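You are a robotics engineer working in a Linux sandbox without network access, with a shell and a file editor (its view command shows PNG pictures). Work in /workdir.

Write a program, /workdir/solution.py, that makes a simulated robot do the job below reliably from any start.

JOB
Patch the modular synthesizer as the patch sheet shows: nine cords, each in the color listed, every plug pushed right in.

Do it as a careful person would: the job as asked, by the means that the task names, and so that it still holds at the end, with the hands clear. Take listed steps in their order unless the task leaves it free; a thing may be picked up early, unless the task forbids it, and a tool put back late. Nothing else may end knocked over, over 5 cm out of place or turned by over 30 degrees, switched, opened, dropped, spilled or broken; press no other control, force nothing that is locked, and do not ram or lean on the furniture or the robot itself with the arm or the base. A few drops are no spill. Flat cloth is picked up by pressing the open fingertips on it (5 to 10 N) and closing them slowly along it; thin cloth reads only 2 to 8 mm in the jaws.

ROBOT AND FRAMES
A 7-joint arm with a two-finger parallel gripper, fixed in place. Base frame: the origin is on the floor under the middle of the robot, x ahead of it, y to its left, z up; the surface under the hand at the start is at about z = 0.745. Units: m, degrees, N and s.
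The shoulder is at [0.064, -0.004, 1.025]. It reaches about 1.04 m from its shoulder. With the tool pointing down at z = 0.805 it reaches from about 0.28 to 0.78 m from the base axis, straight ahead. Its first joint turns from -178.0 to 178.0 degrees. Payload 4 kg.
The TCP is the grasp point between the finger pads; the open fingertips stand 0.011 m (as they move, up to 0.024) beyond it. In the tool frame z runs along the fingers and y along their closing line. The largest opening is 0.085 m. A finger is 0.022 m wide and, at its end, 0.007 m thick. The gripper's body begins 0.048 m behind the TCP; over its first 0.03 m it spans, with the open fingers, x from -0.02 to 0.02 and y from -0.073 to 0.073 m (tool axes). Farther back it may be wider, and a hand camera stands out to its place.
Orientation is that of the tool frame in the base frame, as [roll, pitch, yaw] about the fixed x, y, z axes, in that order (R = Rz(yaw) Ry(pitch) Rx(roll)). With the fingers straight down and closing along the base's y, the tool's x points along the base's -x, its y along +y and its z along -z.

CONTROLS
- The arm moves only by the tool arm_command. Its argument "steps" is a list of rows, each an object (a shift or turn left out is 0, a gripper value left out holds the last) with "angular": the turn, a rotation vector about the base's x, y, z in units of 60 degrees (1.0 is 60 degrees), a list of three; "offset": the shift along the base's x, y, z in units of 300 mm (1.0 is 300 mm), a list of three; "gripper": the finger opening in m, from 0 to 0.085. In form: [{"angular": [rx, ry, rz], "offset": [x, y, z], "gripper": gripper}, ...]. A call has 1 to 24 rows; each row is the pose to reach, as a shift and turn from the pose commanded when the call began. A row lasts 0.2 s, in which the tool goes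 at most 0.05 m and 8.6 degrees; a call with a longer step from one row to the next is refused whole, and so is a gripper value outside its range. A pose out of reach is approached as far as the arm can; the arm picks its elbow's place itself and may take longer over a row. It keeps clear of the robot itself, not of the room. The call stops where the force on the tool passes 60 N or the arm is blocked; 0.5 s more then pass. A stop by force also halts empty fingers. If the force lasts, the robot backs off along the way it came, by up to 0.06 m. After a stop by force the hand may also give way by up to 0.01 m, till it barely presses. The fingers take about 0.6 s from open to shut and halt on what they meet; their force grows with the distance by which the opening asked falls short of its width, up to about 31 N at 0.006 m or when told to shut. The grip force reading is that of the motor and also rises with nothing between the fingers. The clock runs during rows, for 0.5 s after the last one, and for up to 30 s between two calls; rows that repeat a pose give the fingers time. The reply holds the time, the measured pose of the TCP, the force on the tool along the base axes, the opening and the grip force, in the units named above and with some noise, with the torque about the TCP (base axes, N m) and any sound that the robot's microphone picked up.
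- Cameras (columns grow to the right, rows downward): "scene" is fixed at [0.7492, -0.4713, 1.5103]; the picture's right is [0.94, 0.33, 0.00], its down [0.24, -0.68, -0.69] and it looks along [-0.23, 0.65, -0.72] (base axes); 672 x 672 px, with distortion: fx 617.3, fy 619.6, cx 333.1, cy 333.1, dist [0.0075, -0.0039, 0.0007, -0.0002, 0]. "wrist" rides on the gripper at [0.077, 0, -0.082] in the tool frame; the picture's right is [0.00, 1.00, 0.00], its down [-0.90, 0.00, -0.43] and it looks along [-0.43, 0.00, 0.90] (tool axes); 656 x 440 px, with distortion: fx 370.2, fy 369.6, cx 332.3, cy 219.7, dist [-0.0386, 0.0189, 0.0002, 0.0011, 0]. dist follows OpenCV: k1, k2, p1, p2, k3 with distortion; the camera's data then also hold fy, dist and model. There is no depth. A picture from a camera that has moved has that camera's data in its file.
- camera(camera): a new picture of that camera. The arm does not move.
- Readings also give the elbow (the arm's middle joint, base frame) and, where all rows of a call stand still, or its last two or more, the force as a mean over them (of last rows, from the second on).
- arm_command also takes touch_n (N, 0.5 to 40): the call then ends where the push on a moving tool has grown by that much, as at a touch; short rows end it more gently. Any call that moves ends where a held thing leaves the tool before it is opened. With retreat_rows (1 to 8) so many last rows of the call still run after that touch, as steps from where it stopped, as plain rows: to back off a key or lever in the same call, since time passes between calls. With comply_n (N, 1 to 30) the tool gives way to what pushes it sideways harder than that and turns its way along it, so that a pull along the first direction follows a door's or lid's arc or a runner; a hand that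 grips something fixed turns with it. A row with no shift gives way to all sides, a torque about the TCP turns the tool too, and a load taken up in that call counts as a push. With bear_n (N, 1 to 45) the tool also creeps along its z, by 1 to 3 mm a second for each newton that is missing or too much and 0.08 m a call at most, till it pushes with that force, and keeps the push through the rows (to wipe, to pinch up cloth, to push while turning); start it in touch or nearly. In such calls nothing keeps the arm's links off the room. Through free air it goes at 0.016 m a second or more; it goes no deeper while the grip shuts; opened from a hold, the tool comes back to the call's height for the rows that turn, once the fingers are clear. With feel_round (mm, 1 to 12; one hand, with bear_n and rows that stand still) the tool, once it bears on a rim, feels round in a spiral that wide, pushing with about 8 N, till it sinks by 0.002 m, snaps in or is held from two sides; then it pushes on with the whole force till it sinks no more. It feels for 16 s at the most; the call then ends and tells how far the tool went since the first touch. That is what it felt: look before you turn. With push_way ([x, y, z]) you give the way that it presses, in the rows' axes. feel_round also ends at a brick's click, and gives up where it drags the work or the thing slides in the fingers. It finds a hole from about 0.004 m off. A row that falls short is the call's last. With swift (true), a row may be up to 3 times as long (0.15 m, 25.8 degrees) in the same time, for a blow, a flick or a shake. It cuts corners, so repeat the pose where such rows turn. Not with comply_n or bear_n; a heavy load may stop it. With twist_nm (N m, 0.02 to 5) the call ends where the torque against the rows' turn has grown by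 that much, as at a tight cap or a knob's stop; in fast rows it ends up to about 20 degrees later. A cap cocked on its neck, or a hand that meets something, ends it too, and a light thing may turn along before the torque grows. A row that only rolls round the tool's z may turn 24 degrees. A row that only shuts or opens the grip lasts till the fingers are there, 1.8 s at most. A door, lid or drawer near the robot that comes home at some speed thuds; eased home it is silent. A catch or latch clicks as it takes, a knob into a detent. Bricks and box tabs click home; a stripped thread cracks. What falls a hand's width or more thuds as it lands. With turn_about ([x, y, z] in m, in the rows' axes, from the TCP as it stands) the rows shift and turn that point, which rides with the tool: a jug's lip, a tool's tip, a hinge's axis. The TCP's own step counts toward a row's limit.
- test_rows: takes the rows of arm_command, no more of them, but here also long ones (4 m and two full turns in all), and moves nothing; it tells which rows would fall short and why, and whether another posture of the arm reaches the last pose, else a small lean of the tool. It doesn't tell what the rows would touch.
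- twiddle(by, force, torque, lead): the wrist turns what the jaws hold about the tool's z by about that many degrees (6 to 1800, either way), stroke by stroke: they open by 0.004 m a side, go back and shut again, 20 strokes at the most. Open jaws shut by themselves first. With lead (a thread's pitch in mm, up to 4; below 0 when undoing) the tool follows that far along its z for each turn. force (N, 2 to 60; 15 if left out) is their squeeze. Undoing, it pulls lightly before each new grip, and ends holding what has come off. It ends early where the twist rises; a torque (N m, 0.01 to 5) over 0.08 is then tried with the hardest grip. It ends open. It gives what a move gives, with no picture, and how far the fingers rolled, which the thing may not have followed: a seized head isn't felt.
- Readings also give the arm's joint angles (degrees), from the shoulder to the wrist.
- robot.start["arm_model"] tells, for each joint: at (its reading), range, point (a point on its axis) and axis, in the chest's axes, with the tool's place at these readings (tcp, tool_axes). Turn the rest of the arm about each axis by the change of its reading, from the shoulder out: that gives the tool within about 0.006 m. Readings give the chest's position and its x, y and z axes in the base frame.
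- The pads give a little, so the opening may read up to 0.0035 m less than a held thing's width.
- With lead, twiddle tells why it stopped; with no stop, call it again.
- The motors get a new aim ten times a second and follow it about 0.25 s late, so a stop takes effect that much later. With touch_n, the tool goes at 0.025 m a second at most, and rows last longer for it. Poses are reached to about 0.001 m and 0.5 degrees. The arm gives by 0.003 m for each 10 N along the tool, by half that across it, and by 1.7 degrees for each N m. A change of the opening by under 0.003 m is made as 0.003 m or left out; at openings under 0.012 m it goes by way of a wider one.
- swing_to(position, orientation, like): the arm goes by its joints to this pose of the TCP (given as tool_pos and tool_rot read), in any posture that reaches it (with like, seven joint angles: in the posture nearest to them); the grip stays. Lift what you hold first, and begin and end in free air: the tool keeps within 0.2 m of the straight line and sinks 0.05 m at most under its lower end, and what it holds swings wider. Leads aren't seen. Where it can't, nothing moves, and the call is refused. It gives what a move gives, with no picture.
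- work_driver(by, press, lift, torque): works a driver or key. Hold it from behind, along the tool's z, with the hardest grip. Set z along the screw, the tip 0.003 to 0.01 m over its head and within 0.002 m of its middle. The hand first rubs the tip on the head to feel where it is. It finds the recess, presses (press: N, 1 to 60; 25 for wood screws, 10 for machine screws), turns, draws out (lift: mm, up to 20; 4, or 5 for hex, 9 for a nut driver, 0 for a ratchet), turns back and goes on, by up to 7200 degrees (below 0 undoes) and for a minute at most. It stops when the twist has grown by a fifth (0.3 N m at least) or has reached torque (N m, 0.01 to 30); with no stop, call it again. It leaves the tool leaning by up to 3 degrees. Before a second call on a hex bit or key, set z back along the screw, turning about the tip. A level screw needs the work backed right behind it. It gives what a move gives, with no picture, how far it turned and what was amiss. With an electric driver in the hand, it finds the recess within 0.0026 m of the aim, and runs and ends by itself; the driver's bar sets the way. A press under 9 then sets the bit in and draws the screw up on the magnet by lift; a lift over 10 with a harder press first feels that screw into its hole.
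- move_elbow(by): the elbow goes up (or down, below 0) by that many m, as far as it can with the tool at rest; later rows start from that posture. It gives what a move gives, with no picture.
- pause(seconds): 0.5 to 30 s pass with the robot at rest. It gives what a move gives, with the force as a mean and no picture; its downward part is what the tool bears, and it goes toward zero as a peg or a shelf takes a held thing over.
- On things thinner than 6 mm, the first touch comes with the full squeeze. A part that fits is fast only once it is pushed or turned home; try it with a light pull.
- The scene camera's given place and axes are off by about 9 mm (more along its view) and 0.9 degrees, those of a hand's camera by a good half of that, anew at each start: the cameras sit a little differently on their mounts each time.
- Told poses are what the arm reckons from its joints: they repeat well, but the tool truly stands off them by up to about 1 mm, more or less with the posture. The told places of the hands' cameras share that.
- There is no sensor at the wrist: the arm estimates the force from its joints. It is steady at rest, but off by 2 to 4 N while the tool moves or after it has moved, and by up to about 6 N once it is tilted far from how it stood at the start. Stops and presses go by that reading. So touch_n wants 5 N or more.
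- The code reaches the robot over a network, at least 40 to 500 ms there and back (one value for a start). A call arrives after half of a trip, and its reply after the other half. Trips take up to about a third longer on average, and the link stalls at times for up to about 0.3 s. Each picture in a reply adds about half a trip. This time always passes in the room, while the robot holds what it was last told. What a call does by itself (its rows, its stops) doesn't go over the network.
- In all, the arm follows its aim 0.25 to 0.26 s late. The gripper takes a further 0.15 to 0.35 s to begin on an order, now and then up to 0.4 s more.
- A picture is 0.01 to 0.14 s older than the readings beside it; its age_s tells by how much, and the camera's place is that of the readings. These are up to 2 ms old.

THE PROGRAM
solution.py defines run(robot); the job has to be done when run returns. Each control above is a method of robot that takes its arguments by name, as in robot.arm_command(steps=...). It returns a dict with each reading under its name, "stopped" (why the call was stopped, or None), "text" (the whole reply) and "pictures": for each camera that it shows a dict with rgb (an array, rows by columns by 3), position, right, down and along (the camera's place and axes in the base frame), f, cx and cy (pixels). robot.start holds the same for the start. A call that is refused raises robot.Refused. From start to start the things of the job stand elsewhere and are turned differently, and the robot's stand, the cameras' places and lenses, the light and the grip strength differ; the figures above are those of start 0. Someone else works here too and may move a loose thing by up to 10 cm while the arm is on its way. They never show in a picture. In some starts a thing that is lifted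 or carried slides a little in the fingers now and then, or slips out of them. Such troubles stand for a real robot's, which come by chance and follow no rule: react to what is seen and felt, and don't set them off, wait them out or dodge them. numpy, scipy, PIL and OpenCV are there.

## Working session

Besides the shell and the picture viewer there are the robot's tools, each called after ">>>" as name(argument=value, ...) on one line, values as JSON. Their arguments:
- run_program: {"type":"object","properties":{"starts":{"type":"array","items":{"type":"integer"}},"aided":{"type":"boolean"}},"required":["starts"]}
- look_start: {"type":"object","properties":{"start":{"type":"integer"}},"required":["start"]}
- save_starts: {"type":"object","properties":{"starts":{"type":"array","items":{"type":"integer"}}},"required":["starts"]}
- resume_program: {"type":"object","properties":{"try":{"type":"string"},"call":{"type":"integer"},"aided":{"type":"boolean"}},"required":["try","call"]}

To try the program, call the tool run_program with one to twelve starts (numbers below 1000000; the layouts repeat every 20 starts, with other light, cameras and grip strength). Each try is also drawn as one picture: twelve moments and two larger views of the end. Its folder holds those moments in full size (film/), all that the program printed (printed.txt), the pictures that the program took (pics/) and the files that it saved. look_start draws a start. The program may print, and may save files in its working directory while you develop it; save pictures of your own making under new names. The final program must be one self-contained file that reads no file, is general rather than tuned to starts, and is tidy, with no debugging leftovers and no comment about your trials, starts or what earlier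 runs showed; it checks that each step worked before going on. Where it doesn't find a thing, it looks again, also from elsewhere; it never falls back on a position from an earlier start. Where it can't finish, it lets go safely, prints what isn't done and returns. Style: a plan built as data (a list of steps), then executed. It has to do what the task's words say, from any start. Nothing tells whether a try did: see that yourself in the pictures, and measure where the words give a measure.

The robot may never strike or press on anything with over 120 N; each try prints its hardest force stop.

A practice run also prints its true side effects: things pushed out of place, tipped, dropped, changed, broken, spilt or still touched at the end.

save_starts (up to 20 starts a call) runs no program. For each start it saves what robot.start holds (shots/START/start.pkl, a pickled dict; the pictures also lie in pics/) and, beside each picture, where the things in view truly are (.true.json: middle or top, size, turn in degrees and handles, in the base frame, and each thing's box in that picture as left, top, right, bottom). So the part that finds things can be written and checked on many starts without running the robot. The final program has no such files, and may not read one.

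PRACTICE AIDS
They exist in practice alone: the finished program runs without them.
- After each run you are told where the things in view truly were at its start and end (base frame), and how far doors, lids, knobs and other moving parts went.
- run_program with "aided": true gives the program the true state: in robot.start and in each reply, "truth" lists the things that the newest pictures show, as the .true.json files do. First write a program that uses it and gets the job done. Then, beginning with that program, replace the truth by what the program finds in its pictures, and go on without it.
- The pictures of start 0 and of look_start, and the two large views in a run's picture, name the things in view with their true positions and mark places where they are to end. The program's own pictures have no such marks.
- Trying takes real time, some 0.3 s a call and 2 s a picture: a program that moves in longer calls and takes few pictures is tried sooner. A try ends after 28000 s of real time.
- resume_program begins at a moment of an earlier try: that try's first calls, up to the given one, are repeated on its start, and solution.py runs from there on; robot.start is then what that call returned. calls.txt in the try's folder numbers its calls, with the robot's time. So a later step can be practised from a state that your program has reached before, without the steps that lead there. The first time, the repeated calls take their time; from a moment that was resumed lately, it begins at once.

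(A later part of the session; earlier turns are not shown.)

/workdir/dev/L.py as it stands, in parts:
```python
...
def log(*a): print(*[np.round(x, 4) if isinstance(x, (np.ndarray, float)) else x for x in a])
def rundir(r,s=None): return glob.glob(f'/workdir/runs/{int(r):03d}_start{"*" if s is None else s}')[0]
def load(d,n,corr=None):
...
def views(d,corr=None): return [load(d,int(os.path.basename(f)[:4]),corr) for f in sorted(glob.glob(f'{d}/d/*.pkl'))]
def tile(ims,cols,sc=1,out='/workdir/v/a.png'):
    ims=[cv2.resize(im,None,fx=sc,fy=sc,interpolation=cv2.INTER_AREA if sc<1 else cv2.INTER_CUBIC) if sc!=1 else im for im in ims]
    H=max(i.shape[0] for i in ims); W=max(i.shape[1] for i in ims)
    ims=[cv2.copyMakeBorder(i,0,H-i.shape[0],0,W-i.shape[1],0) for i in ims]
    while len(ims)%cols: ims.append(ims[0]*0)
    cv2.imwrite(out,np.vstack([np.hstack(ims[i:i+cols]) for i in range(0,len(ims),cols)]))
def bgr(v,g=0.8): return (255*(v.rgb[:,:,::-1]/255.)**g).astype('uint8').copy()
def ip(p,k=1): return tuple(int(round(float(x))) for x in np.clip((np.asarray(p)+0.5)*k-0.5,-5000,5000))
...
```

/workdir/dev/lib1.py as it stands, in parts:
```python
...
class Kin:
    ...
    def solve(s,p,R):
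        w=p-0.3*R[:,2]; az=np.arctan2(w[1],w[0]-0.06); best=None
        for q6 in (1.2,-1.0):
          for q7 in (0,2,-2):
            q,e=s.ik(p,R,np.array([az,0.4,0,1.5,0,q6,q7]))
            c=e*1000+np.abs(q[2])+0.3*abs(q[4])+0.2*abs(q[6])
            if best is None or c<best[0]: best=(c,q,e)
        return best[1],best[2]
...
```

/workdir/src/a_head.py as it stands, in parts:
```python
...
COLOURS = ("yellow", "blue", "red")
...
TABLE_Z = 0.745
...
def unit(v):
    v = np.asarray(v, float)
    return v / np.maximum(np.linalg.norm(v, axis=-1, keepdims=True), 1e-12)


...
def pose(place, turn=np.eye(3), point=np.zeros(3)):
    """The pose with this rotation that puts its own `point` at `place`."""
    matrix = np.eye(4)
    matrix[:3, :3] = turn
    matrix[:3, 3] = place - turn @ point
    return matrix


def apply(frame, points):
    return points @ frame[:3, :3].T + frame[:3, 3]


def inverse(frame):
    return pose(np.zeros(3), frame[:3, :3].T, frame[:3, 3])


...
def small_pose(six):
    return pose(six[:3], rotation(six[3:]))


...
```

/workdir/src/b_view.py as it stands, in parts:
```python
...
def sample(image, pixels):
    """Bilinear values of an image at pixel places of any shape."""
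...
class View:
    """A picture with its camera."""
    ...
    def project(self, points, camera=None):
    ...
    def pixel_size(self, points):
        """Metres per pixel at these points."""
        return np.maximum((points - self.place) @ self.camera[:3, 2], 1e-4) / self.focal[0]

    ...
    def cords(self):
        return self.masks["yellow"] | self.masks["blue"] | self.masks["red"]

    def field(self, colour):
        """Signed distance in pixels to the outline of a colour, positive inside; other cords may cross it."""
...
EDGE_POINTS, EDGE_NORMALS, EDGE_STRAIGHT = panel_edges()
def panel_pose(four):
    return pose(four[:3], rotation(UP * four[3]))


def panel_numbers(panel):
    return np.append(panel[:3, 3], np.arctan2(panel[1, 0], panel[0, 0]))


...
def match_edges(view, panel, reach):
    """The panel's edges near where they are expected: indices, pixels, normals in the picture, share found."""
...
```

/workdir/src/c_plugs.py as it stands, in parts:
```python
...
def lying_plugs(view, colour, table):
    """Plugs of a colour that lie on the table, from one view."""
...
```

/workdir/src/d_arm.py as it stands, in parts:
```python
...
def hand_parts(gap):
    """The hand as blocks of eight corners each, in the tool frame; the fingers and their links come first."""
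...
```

View /workdir/v/a.png

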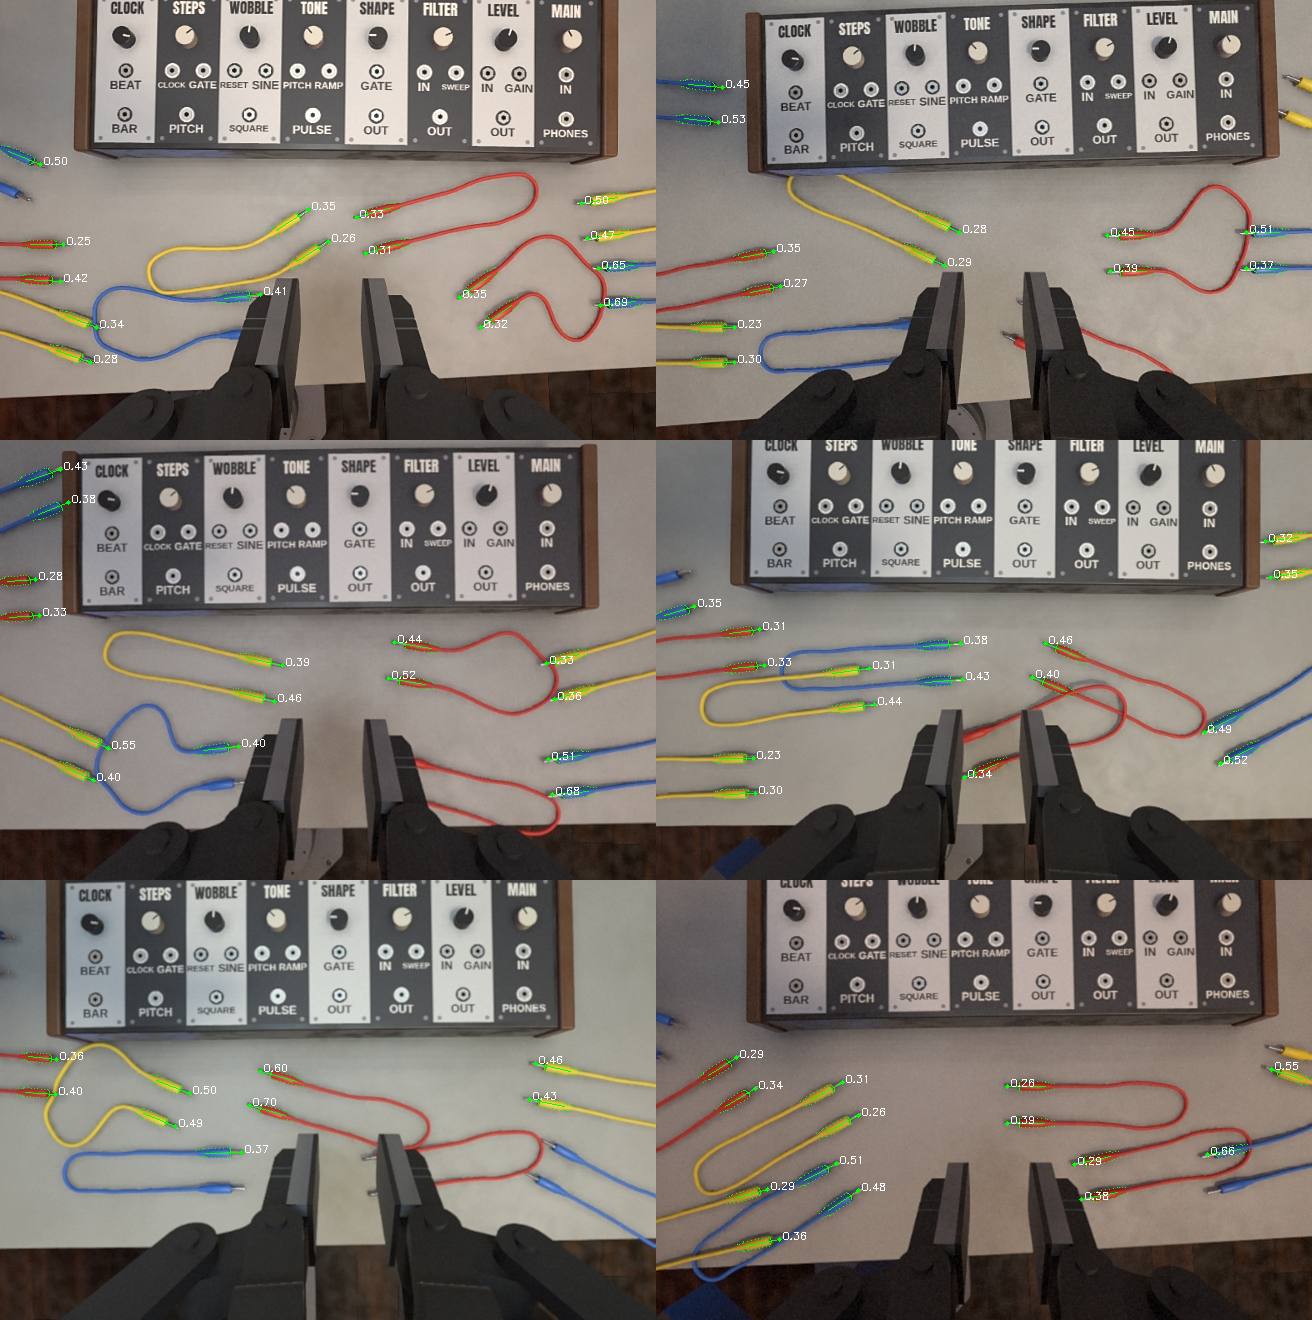

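```bash
cd /workdir/dev && cat > t2.py <<'EOF'
from L import *
for s in range(20):
    st=pickle.load(open(f'/workdir/shots/{s}/start.pkl','rb'))
    T=pose(np.array(st['tool_pos']),Rotation.from_euler('xyz',st['tool_rot'],degrees=True).as_matrix())
    v=View(st['pictures']['wrist']); M=inverse(T)@v.told
    print(s,M[:3,3],M[:3,2],M[:3,0],v.focal.round(0),v.centre.round(0),v.rgb.shape,v.distortion[:2])
ims=[]
for s in (0,3,8,9,10,13,16,17,18):
    d=rundir(7,s); P,c=pickle.load(open(d+'/cal.pkl','rb')); V=views(d,c)
    v=V[1]; im=bgr(v); k=3
    big=cv2.resize(im,None,fx=k,fy=k,interpolation=cv2.INTER_CUBIC)
    for col in COLOURS:
        f=cv2.resize(v.field(col),None,fx=k,fy=k,interpolation=cv2.INTER_LINEAR)
        cs,_=cv2.findContours((f>0).astype('uint8'),cv2.RETR_LIST,cv2.CHAIN_APPROX_NONE); cv2.drawContours(big,cs,-1,(0,255,0),1)
    ps=lying_plugs(v,'blue',TABLE_Z) or lying_plugs(v,'red',TABLE_Z)
    x,y=ip(v.project(ps[0].middle),k); x=np.clip(x,220,656*k-220); y=np.clip(y,160,440*k-160)
    ims.append(big[y-160:y+160,x-220:x+220])
tile(ims,3,1)
EOF
python3 t2.py
```

```text
0 [ 0.0768  0.0003 -0.081 ] [-0.4293  0.001   0.9032] [ 0.0016  1.     -0.0003] [370. 370.] [332. 220.] (440, 656, 3) [-0.0386  0.0189]
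1 [ 0.0772 -0.     -0.0809] [-0.4308 -0.0012  0.9024] [-0.0011  1.      0.0009] [370. 370.] [332. 220.] (440, 656, 3) [-0.0386  0.0189]
2 [ 0.0772  0.0001 -0.0811] [-0.4306  0.0004  0.9026] [0.0017 1.     0.0003] [370. 370.] [332. 220.] (440, 656, 3) [-0.0386  0.0189]
3 [ 0.0767 -0.0002 -0.0807] [-0.4303  0.0005  0.9027] [-0.0007  1.     -0.0009] [370. 370.] [332. 220.] (440, 656, 3) [-0.0386  0.0189]
4 [ 0.0768  0.0001 -0.0809] [-0.4317  0.0005  0.902 ] [-0.0016  1.     -0.0013] [370. 370.] [332. 220.] (440, 656, 3) [-0.0386  0.0189]
5 [ 0.0771  0.0002 -0.0811] [-0.4312  0.0014  0.9022] [ 0.0004  1.     -0.0014] [370. 370.] [332. 220.] (440, 656, 3) [-0.0386  0.0189]
6 [ 0.0768 -0.0001 -0.0809] [-0.4294  0.0001  0.9031] [0.0015 1.     0.0006] [370. 370.] [332. 220.] (440, 656, 3) [-0.0386  0.0189]
7 [ 0.0766  0.0002 -0.0809] [-0.4298 -0.001   0.9029] [-0.0002  1.      0.0011] [370. 370.] [332. 220.] (440, 656, 3) [-0.0386  0.0189]
8 [ 0.077   0.0002 -0.0808] [-0.4304  0.0005  0.9027] [ 0.0005  1.     -0.0003] [370. 370.] [332. 220.] (440, 656, 3) [-0.0386  0.0189]
9 [ 0.0767 -0.0004 -0.0808] [-0.4291 -0.0001  0.9033] [0.0004 1.     0.0003] [370. 370.] [332. 220.] (440, 656, 3) [-0.0386  0.0189]
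10 [ 0.0767  0.0002 -0.0809] [-0.431  -0.0005  0.9023] [0.0011 1.     0.0011] [370. 370.] [332. 220.] (440, 656, 3) [-0.0386  0.0189]
11 [ 0.0765  0.     -0.0811] [-0.4293  0.0008  0.9032] [-0.0005  1.     -0.0012] [370. 370.] [332. 220.] (440, 656, 3) [-0.0386  0.0189]
12 [ 0.0769 -0.0004 -0.081 ] [-0.4316  0.0002  0.9021] [-0.0006  1.     -0.0005] [370. 370.] [332. 220.] (440, 656, 3) [-0.0386  0.0189]
13 [ 0.0769  0.0002 -0.0808] [-0.4305 -0.0012  0.9026] [-0.0007  1.      0.001 ] [370. 370.] [332. 220.] (440, 656, 3) [-0.0386  0.0189]
14 [ 0.0768 -0.0003 -0.081 ] [-0.4304  0.0007  0.9026] [ 0.001   1.     -0.0003] [370. 370.] [332. 220.] (440, 656, 3) [-0.0386  0.0189]
15 [ 0.0772 -0.0001 -0.0808] [-0.4299 -0.0013  0.9029] [0.0008 1.     0.0019] [370. 370.] [332. 220.] (440, 656, 3) [-0.0386  0.0189]
16 [ 0.077  -0.0001 -0.0811] [-0.4307 -0.0013  0.9025] [-0.0012  1.      0.0008] [370. 370.] [332. 220.] (440, 656, 3) [-0.0386  0.0189]
17 [ 0.0769  0.     -0.0808] [-0.4304  0.0001  0.9026] [-0.0018  1.     -0.001 ] [370. 370.] [332. 220.] (440, 656, 3) [-0.0386  0.0189]
18 [ 0.0771  0.     -0.081 ] [-0.4313  0.0005  0.9022] [ 0.0001  1.     -0.0006] [370. 370.] [332. 220.] (440, 656, 3) [-0.0386  0.0189]
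19 [ 0.0771 -0.0001 -0.0809] [-0.4295 -0.0011  0.9031] [-0.0016  1.      0.0005] [370. 370.] [332. 220.] (440, 656, 3) [-0.0386  0.0189]
```

View /workdir/v/a.png

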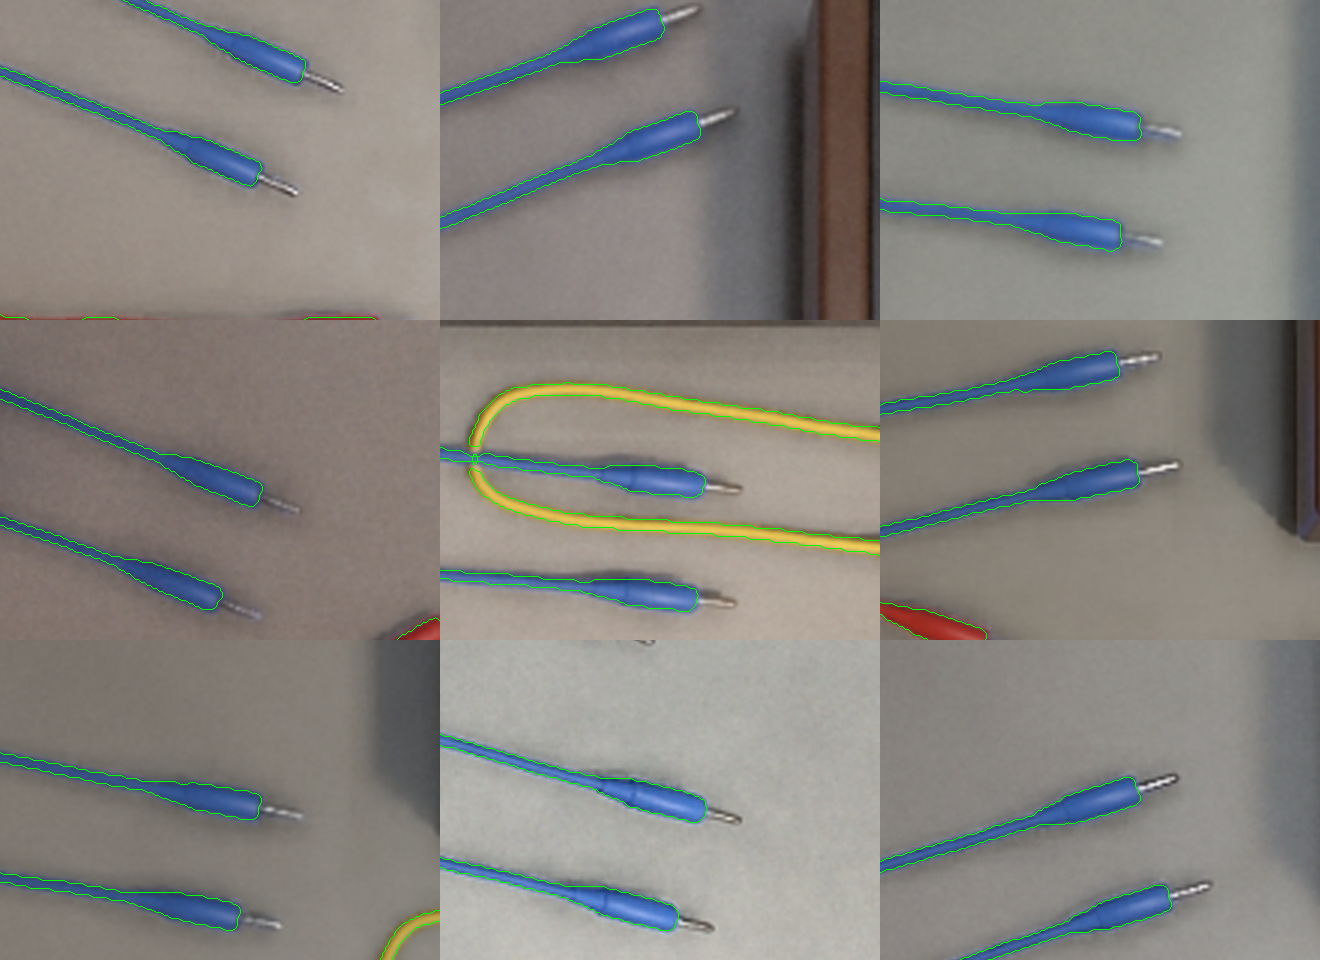

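```bash
cd /workdir/dev && cat > t3.py <<'EOF'
from L import *
ims=[]
for s in (0,1,3,6,8,9,10,13,14,16,17,18):
    d=rundir(7,s); P,c=pickle.load(open(d+'/cal.pkl','rb')); V=views(d,c)
    print(s,panel_numbers(P),(c[:3]*1e3).round(1),np.degrees(c[3:]).round(2))
    v=V[0]; k=2; im=cv2.resize(bgr(v,0.6),None,fx=k,fy=k,interpolation=cv2.INTER_CUBIC)
    for part in [hand_parts(v.meta['gap'])[i] for i in (0,4)]:
        q=v.project(apply(v.meta['tool'],part))
        for i in range(8):
            for b in (1,2,4):
                if not i&b: cv2.line(im,ip(q[i],k),ip(q[i|b],k),(0,255,0),1)
    cv2.putText(im,str(s),(450,500),0,.7,(0,255,255),2)
    ims.append(im[470:880,440:880])
tile(ims,3,1)
EOF
python3 t3.py
```

```text
0 [ 0.6679  0.2493  0.7963 -0.8498] [ 1.  -2.7  6.1] [-0.04 -0.21  0.16]
1 [ 0.6737  0.3281  0.7965 -0.8452] [-0.4 -1.  -1.4] [ 0.23 -0.6   0.02]
3 [ 0.2758 -0.5631  0.7951 -2.3585] [ 0.3 -3.8  2.8] [-0.17 -0.23 -0.52]
6 [ 0.6173  0.2474  0.794  -0.8104] [ 0.2 -1.3 -1. ] [-0.24 -0.43 -0.05]
8 [ 0.6738  0.2975  0.7977 -0.7912] [-5.1  3.9 -3.6] [-0.17 -0.25 -0.06]
9 [ 0.6616  0.1904  0.7952 -0.826 ] [-3.8 -3.1  1.9] [ 0.66 -0.06  0.04]
10 [ 0.6079  0.4105  0.7931 -0.7482] [ 0.6 -2.6 17.5] [ 0.17 -0.26  0.15]
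13 [ 0.6925 -0.1265  0.7975 -1.5283] [-8.1  0.6  3.6] [-0.21  0.25 -0.14]
14 [ 0.5094  0.3848  0.7962 -0.7696] [ 3.2 -0.5 -8.9] [-0.05 -0.26  0.17]
16 [ 0.6475  0.3666  0.7985 -0.8118] [ -1.1   4.5 -15.2] [-0.66 -0.28 -0.07]
17 [ 0.6311  0.3759  0.7944 -0.8344] [-2.1 -4.9 -3.3] [ 0.11 -0.64  0.41]
18 [ 0.6005  0.3395  0.7968 -0.7259] [-1.1 -3.1  5. ] [0.11 0.27 0.29]
```

View /workdir/v/a.png

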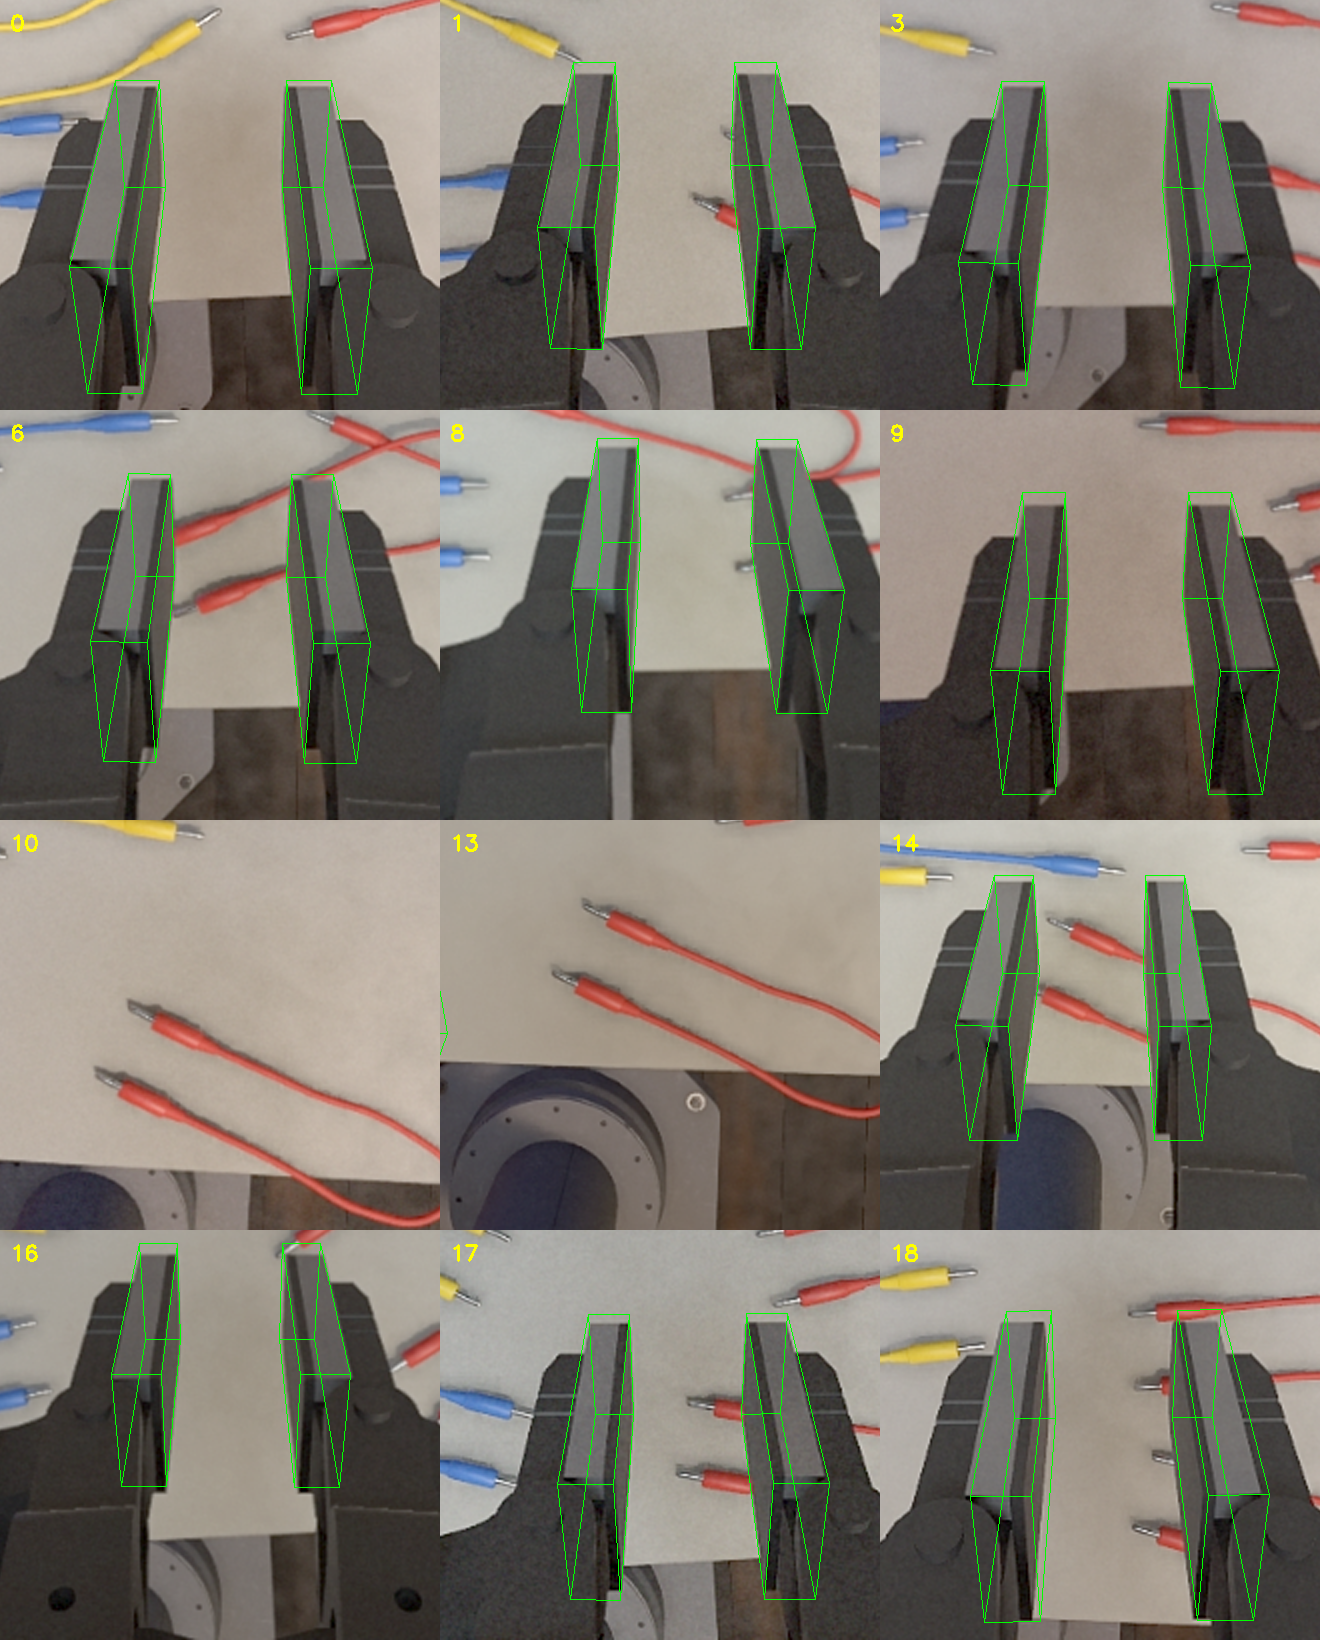

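```bash
cd /workdir/dev && cat > t4.py <<'EOF'
from L import *
def zend(gap,z0): return z0-0.044+np.sqrt(0.0575**2-(gap/2-0.0055)**2)
def finger_edges(gap,g):
    z=zend(gap,g[0]); y=gap/2+g[1]; w=g[2]; t=g[3]; E=[]
    for s in (1,-1):
        for f in np.linspace(0.0015,0.0055,6): E.append([w,s*(y+f),z, 0,1,0, 1,0,1])
        for f in np.linspace(0.001,0.004,3): E.append([w,s*(y+t),z-f, 0,0,1, 0,s,0])
        for f in np.linspace(-0.009,0.008,6): E.append([f,s*y,z, 1,0,0, 0,-s,0])
        for f in np.linspace(0.002,0.012,4): E.append([-w,s*y,z-f, 0,0,1, 0,-s,0])
    E=np.array(E); return E[:,:3],E[:,3:6],E[:,6:]
def find_edges(view,pts,tan,out,reach,least=0.2):
    c=view.project(pts); t=unit(view.project(pts+tan*1e-3)-c); n=t[:,::-1]*[1,-1]; n*=np.sign(np.sum(n*(view.project(pts+out*1e-3)-c),1))[:,None]
    off=np.linspace(-1,1,25)[None,:,None]*(reach/view.pixel_size(pts))[:,None,None]
    px=c[:,None]+off*n[:,None]; prof=sample(view.grey,px); slope=np.gradient(cv2.GaussianBlur(prof,(5,1),1),axis=1)
    pk=np.clip(slope.argmax(1),2,22); r=np.arange(len(pts)); b,a,f=(slope[r,pk+k] for k in (-1,0,1)); fine=np.clip(0.5*(f-b)/np.maximum(2*a-b-f,1e-6),-1,1)
    rise=np.log(prof[r,np.minimum(pk+5,24)]+10)-np.log(prof[r,np.maximum(pk-5,0)]+10)
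    good=(rise>least)&(a>=slope.max(1))&(sample(view.cords.astype(np.float32),px).max(1)<0.3)
    return np.flatnonzero(good),(px[r,pk]+fine[:,None]*(px[r,pk+1]-px[r,pk-1])/2)[good],n[good]
D={}
g=np.array([0.011,0,0.011,0.007])
for s in (0,1,3,6,8,9,10,13,14,16,17,18):
    d=rundir(7,s); P,c=pickle.load(open(d+'/cal.pkl','rb')); V=views(d,c)
    st=pickle.load(open(f'/workdir/shots/{s}/start.pkl','rb')); v0=View(st['pictures']['wrist'],c)
    v0.meta=dict(gap=st['finger_gap'],pose=pose(np.array(st['tool_pos']),Rotation.from_euler('xyz',st['tool_rot'],degrees=True).as_matrix()))
    Ms=np.array([inverse(v.meta['pose'])@v.told for v in V]); M=np.mean(Ms,0); M=pose(M[:3,3],Rotation.from_matrix(M[:3,:3]).as_matrix())
    if s==0: print(Ms[:,:3,3],[v.meta['gap'] for v in V])
    D[s]=dict(P=P,c=c,V=V,F=V+[v0],M=M,pm=[match_edges(v,P,0.0015) for v in V],x=np.append(panel_numbers(P),c))
M=np.mean([e['M'] for e in D.values()],0); M=pose(M[:3,3],Rotation.from_matrix(M[:3,:3]).as_matrix()); print(M)
def res(e,x,g,wf=1):
    R=[np.sum((v.project(apply(panel_pose(x),EDGE_POINTS[i]),v.told@small_pose(x[4:]))-f)*n,1)*0.5 for v,(i,f,n,_) in zip(e['V'],e['pm'])]
    F=[np.sum((v.project(finger_edges(v.meta['gap'],g)[0][i],M@small_pose(x[4:]))-f)*n,1)*wf for v,(i,f,n) in zip(e['F'],e['fm'])]
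    return np.concatenate(R),np.concatenate(F)
for it,reach in enumerate((0.003,0.0015,0.001)):
    for s,e in D.items():
        e['fm']=[]
        for v in e['F']:
            cam=v.camera; v.camera=M@small_pose(e['x'][4:]); e['fm'].append(find_edges(v,*finger_edges(v.meta['gap'],g),reach)); v.camera=cam
    def allres(X): return np.concatenate([np.concatenate(res(e,X[4+10*k:14+10*k],X[:4])) for k,e in enumerate(D.values())])
    X=np.concatenate([g]+[e['x'] for e in D.values()])
    # block gauss-newton
    for _ in range(4):
        H=np.zeros((len(X),len(X))); b=np.zeros(len(X))
        for k,e in enumerate(D.values()):
            idx=np.r_[0:4,4+10*k:14+10*k]; f=lambda y:np.concatenate(res(e,y[4:],y[:4])); y=X[idx]; r=f(y); J=np.column_stack([(f(y+d)-r)/1e-6 for d in np.eye(14)*1e-6]); w=1/(1+(r/(reach*500))**2)
            H[np.ix_(idx,idx)]+=J.T@(J*w[:,None]); b[idx]+=J.T@(w*r)
        H[2,2]+=1e12; X-=np.linalg.solve(H,b)
    g=X[:4]; print('g',g*1e3)
    for k,e in enumerate(D.values()): e['x']=X[4+10*k:14+10*k]
for s,e in D.items():
    R,F=res(e,e['x'],g); print(s,e['x'][:4],(e['x'][4:7]*1e3).round(1),np.degrees(e['x'][7:]).round(2),'panel %.2f fingers %.2f n=%d'%(np.median(abs(R))*2,np.median(abs(F)),len(F)),[v.meta['gap'] for v in e['F']])
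    pickle.dump((panel_pose(e['x']),e['x'][4:]),open(rundir(7,s)+'/cal2.pkl','wb'))
EOF
python3 t4.py
```

```text
[[ 0.0769 -0.     -0.0809]
 [ 0.0768  0.0005 -0.081 ]
 [ 0.0764  0.0002 -0.0807]
 [ 0.0769 -0.0001 -0.081 ]
 [ 0.0772 -0.0004 -0.0808]] [0.02, 0.02, 0.02, 0.02, 0.02]
[[ 0.0001 -0.9026 -0.4305  0.0766]
 [ 1.     -0.0001  0.0003 -0.0001]
 [-0.0003 -0.4305  0.9026 -0.081 ]
 [ 0.      0.      0.      1.    ]]
g [ 7.8377  0.1655 10.9987  6.8352]
g [ 7.6727  0.065  10.998   6.853 ]
g [ 7.5848  0.0096 10.9975  6.7694]
0 [ 0.6679  0.2493  0.7966 -0.8493] [ 1.3 -2.6  5.7] [-0.03 -0.26  0.13] panel 0.23 fingers 0.27 n=188 [0.02, 0.02, 0.02, 0.02, 0.02, 0.0852]
1 [ 0.6738  0.328   0.7958 -0.8453] [-0.4 -1.1 -0.8] [ 0.21 -0.59  0.02] panel 0.20 fingers 0.32 n=193 [0.02, 0.02, 0.02, 0.02, 0.02, 0.0851]
3 [ 0.276  -0.5629  0.7966 -2.3585] [ 0.1 -3.8  1.2] [-0.17 -0.26 -0.52] panel 0.21 fingers 0.29 n=190 [0.02, 0.02, 0.02, 0.02, 0.02, 0.0851]
6 [ 0.6169  0.2479  0.7968 -0.8101] [ 0.1 -1.9 -3.9] [-0.34 -0.49 -0.08] panel 0.20 fingers 0.36 n=194 [0.0202, 0.0202, 0.0202, 0.0202, 0.0202, 0.0853]
8 [ 0.674   0.2973  0.7965 -0.791 ] [-4.7  3.9 -2.5] [-0.18 -0.25 -0.07] panel 0.24 fingers 0.38 n=199 [0.02, 0.02, 0.02, 0.02, 0.02, 0.0853]
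9 [ 0.6616  0.1904  0.7958 -0.8255] [-3.3 -3.5  1.1] [ 0.58 -0.13 -0.  ] panel 0.27 fingers 0.38 n=184 [0.0199, 0.0199, 0.0199, 0.0199, 0.0199, 0.0852]
10 [ 0.6071  0.4113  0.7974 -0.7482] [ 0.  -3.4 12.9] [ 0.06 -0.31  0.12] panel 0.26 fingers 0.27 n=204 [0.0851, 0.02, 0.02, 0.02, 0.02, 0.0851]
13 [ 0.6925 -0.1269  0.7965 -1.5278] [-7.5  1.5  4.9] [-0.06  0.22 -0.15] panel 0.27 fingers 0.53 n=193 [0.085, 0.0195, 0.0195, 0.0195, 0.0195, 0.085]
14 [ 0.5095  0.3848  0.7959 -0.7694] [ 3.4 -0.7 -8.7] [-0.09 -0.28  0.16] panel 0.20 fingers 0.35 n=191 [0.0199, 0.0199, 0.0199, 0.0199, 0.0199, 0.0851]
16 [ 0.648   0.3662  0.7962 -0.8115] [ -0.4   4.1 -12.8] [-0.74 -0.3  -0.08] panel 0.32 fingers 0.33 n=194 [0.0196, 0.0196, 0.0196, 0.0196, 0.0196, 0.0852]
17 [ 0.6309  0.3762  0.7962 -0.8342] [-2.1 -5.4 -5.2] [ 0.03 -0.7   0.38] panel 0.20 fingers 0.35 n=204 [0.0199, 0.0199, 0.0199, 0.0199, 0.0199, 0.0853]
18 [ 0.6006  0.3394  0.7961 -0.7259] [-1.  -3.1  5.7] [0.11 0.28 0.3 ] panel 0.20 fingers 0.39 n=203 [0.02, 0.02, 0.02, 0.02, 0.02, 0.0851]
```

```bash
cd /workdir/dev && sed -e 's/E=np.array(E); return E\[:,:3\],/E=np.array(E); E[:,0]+=g[4]; E[:,1]+=g[5]; E[:,2]+=g[6]*(gap>0.05); return E[:,:3],/' -e 's/g=np.array(\[0.011,0,0.011,0.007\])/g=np.array([0.009,0,0.011,0.007,0,0,0])/' -e 's/X\[4+10\*k:14+10\*k\]/X[7+10*k:17+10*k]/g' -e 's/np.r_\[0:4,4+10\*k:14+10\*k\]/np.r_[0:7,7+10*k:17+10*k]/' -e 's/res(e,y\[4:\],y\[:4\])/res(e,y[7:],y[:7])/' -e 's/np.eye(14)/np.eye(17)/' -e 's/g=X\[:4\]/g=X[:7]/' -e 's/H\[2,2\]+=1e12;//' t4.py > t5.py && python3 t5.py | cut -c1-130
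```

```text
  File "/workdir/dev/t5.py", line 46
    X-=np.linalg.solve(H,b)
                           ^
IndentationError: unindent does not match any outer indentation level
```

```bash
cd /workdir/dev && sed -i 's/^         X-=np/        X-=np/' t5.py && python3 t5.py | cut -c1-130
```

```text
[[ 0.0769 -0.     -0.0809]
 [ 0.0768  0.0005 -0.081 ]
 [ 0.0764  0.0002 -0.0807]
 [ 0.0769 -0.0001 -0.081 ]
 [ 0.0772 -0.0004 -0.0808]] [0.02, 0.02, 0.02, 0.02, 0.02]
[[ 0.0001 -0.9026 -0.4305  0.0766]
 [ 1.     -0.0001  0.0003 -0.0001]
 [-0.0003 -0.4305  0.9026 -0.081 ]
 [ 0.      0.      0.      1.    ]]
g [10.1171  0.0828  9.9281  7.0618 -0.7452 -0.1319  0.0344]
g [10.689   0.1218  9.7819  7.1227 -0.9719 -0.1193 -0.1148]
g [10.8813  0.13    9.7363  7.1245 -1.0548 -0.1145 -0.1691]
0 [ 0.668   0.2492  0.7959 -0.8496] [ 1.2 -2.4  6.5] [ 0.   -0.22  0.15] panel 0.21 fingers 0.17 n=189 [0.02, 0.02, 0.02, 0.02, 0.
1 [ 0.6738  0.3279  0.7954 -0.8455] [-0.5 -0.8 -0.3] [ 0.25 -0.56  0.04] panel 0.21 fingers 0.20 n=195 [0.02, 0.02, 0.02, 0.02, 0.
3 [ 0.2759 -0.5629  0.796  -2.3587] [-0.  -3.7  1.8] [-0.14 -0.23 -0.51] panel 0.21 fingers 0.23 n=193 [0.02, 0.02, 0.02, 0.02, 0.
6 [ 0.617   0.2478  0.796  -0.8103] [-0.  -1.7 -3.1] [-0.3  -0.46 -0.07] panel 0.19 fingers 0.30 n=191 [0.0202, 0.0202, 0.0202, 0.
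8 [ 0.6741  0.2972  0.7959 -0.7912] [-5.   4.4 -1.7] [-0.09 -0.21 -0.05] panel 0.23 fingers 0.18 n=198 [0.02, 0.02, 0.02, 0.02, 0.
9 [ 0.6616  0.1904  0.7956 -0.8257] [-3.5 -3.4  1.3] [ 0.6  -0.1   0.01] panel 0.24 fingers 0.31 n=192 [0.0199, 0.0199, 0.0199, 0.
10 [ 0.6073  0.4112  0.7962 -0.7485] [-0.2 -3.2 14.2] [ 0.09 -0.25  0.14] panel 0.27 fingers 0.24 n=199 [0.0851, 0.02, 0.02, 0.02,
13 [ 0.6925 -0.127   0.796  -1.528 ] [-7.7  1.6  5.4] [-0.04  0.25 -0.14] panel 0.25 fingers 0.37 n=186 [0.085, 0.0195, 0.0195, 0.
14 [ 0.5095  0.3847  0.7956 -0.7695] [ 3.4 -0.4 -8.4] [-0.04 -0.27  0.17] panel 0.20 fingers 0.19 n=189 [0.0199, 0.0199, 0.0199, 0
16 [ 0.648   0.3661  0.7957 -0.8116] [ -0.6   4.6 -12.1] [-0.65 -0.26 -0.06] panel 0.27 fingers 0.18 n=196 [0.0196, 0.0196, 0.0196
17 [ 0.6309  0.3762  0.796  -0.8344] [-2.3 -5.3 -5. ] [ 0.04 -0.67  0.4 ] panel 0.19 fingers 0.25 n=203 [0.0199, 0.0199, 0.0199, 0
18 [ 0.6006  0.3394  0.7958 -0.7261] [-1.1 -3.1  6. ] [0.11 0.3  0.31] panel 0.20 fingers 0.22 n=208 [0.02, 0.02, 0.02, 0.02, 0.02
```

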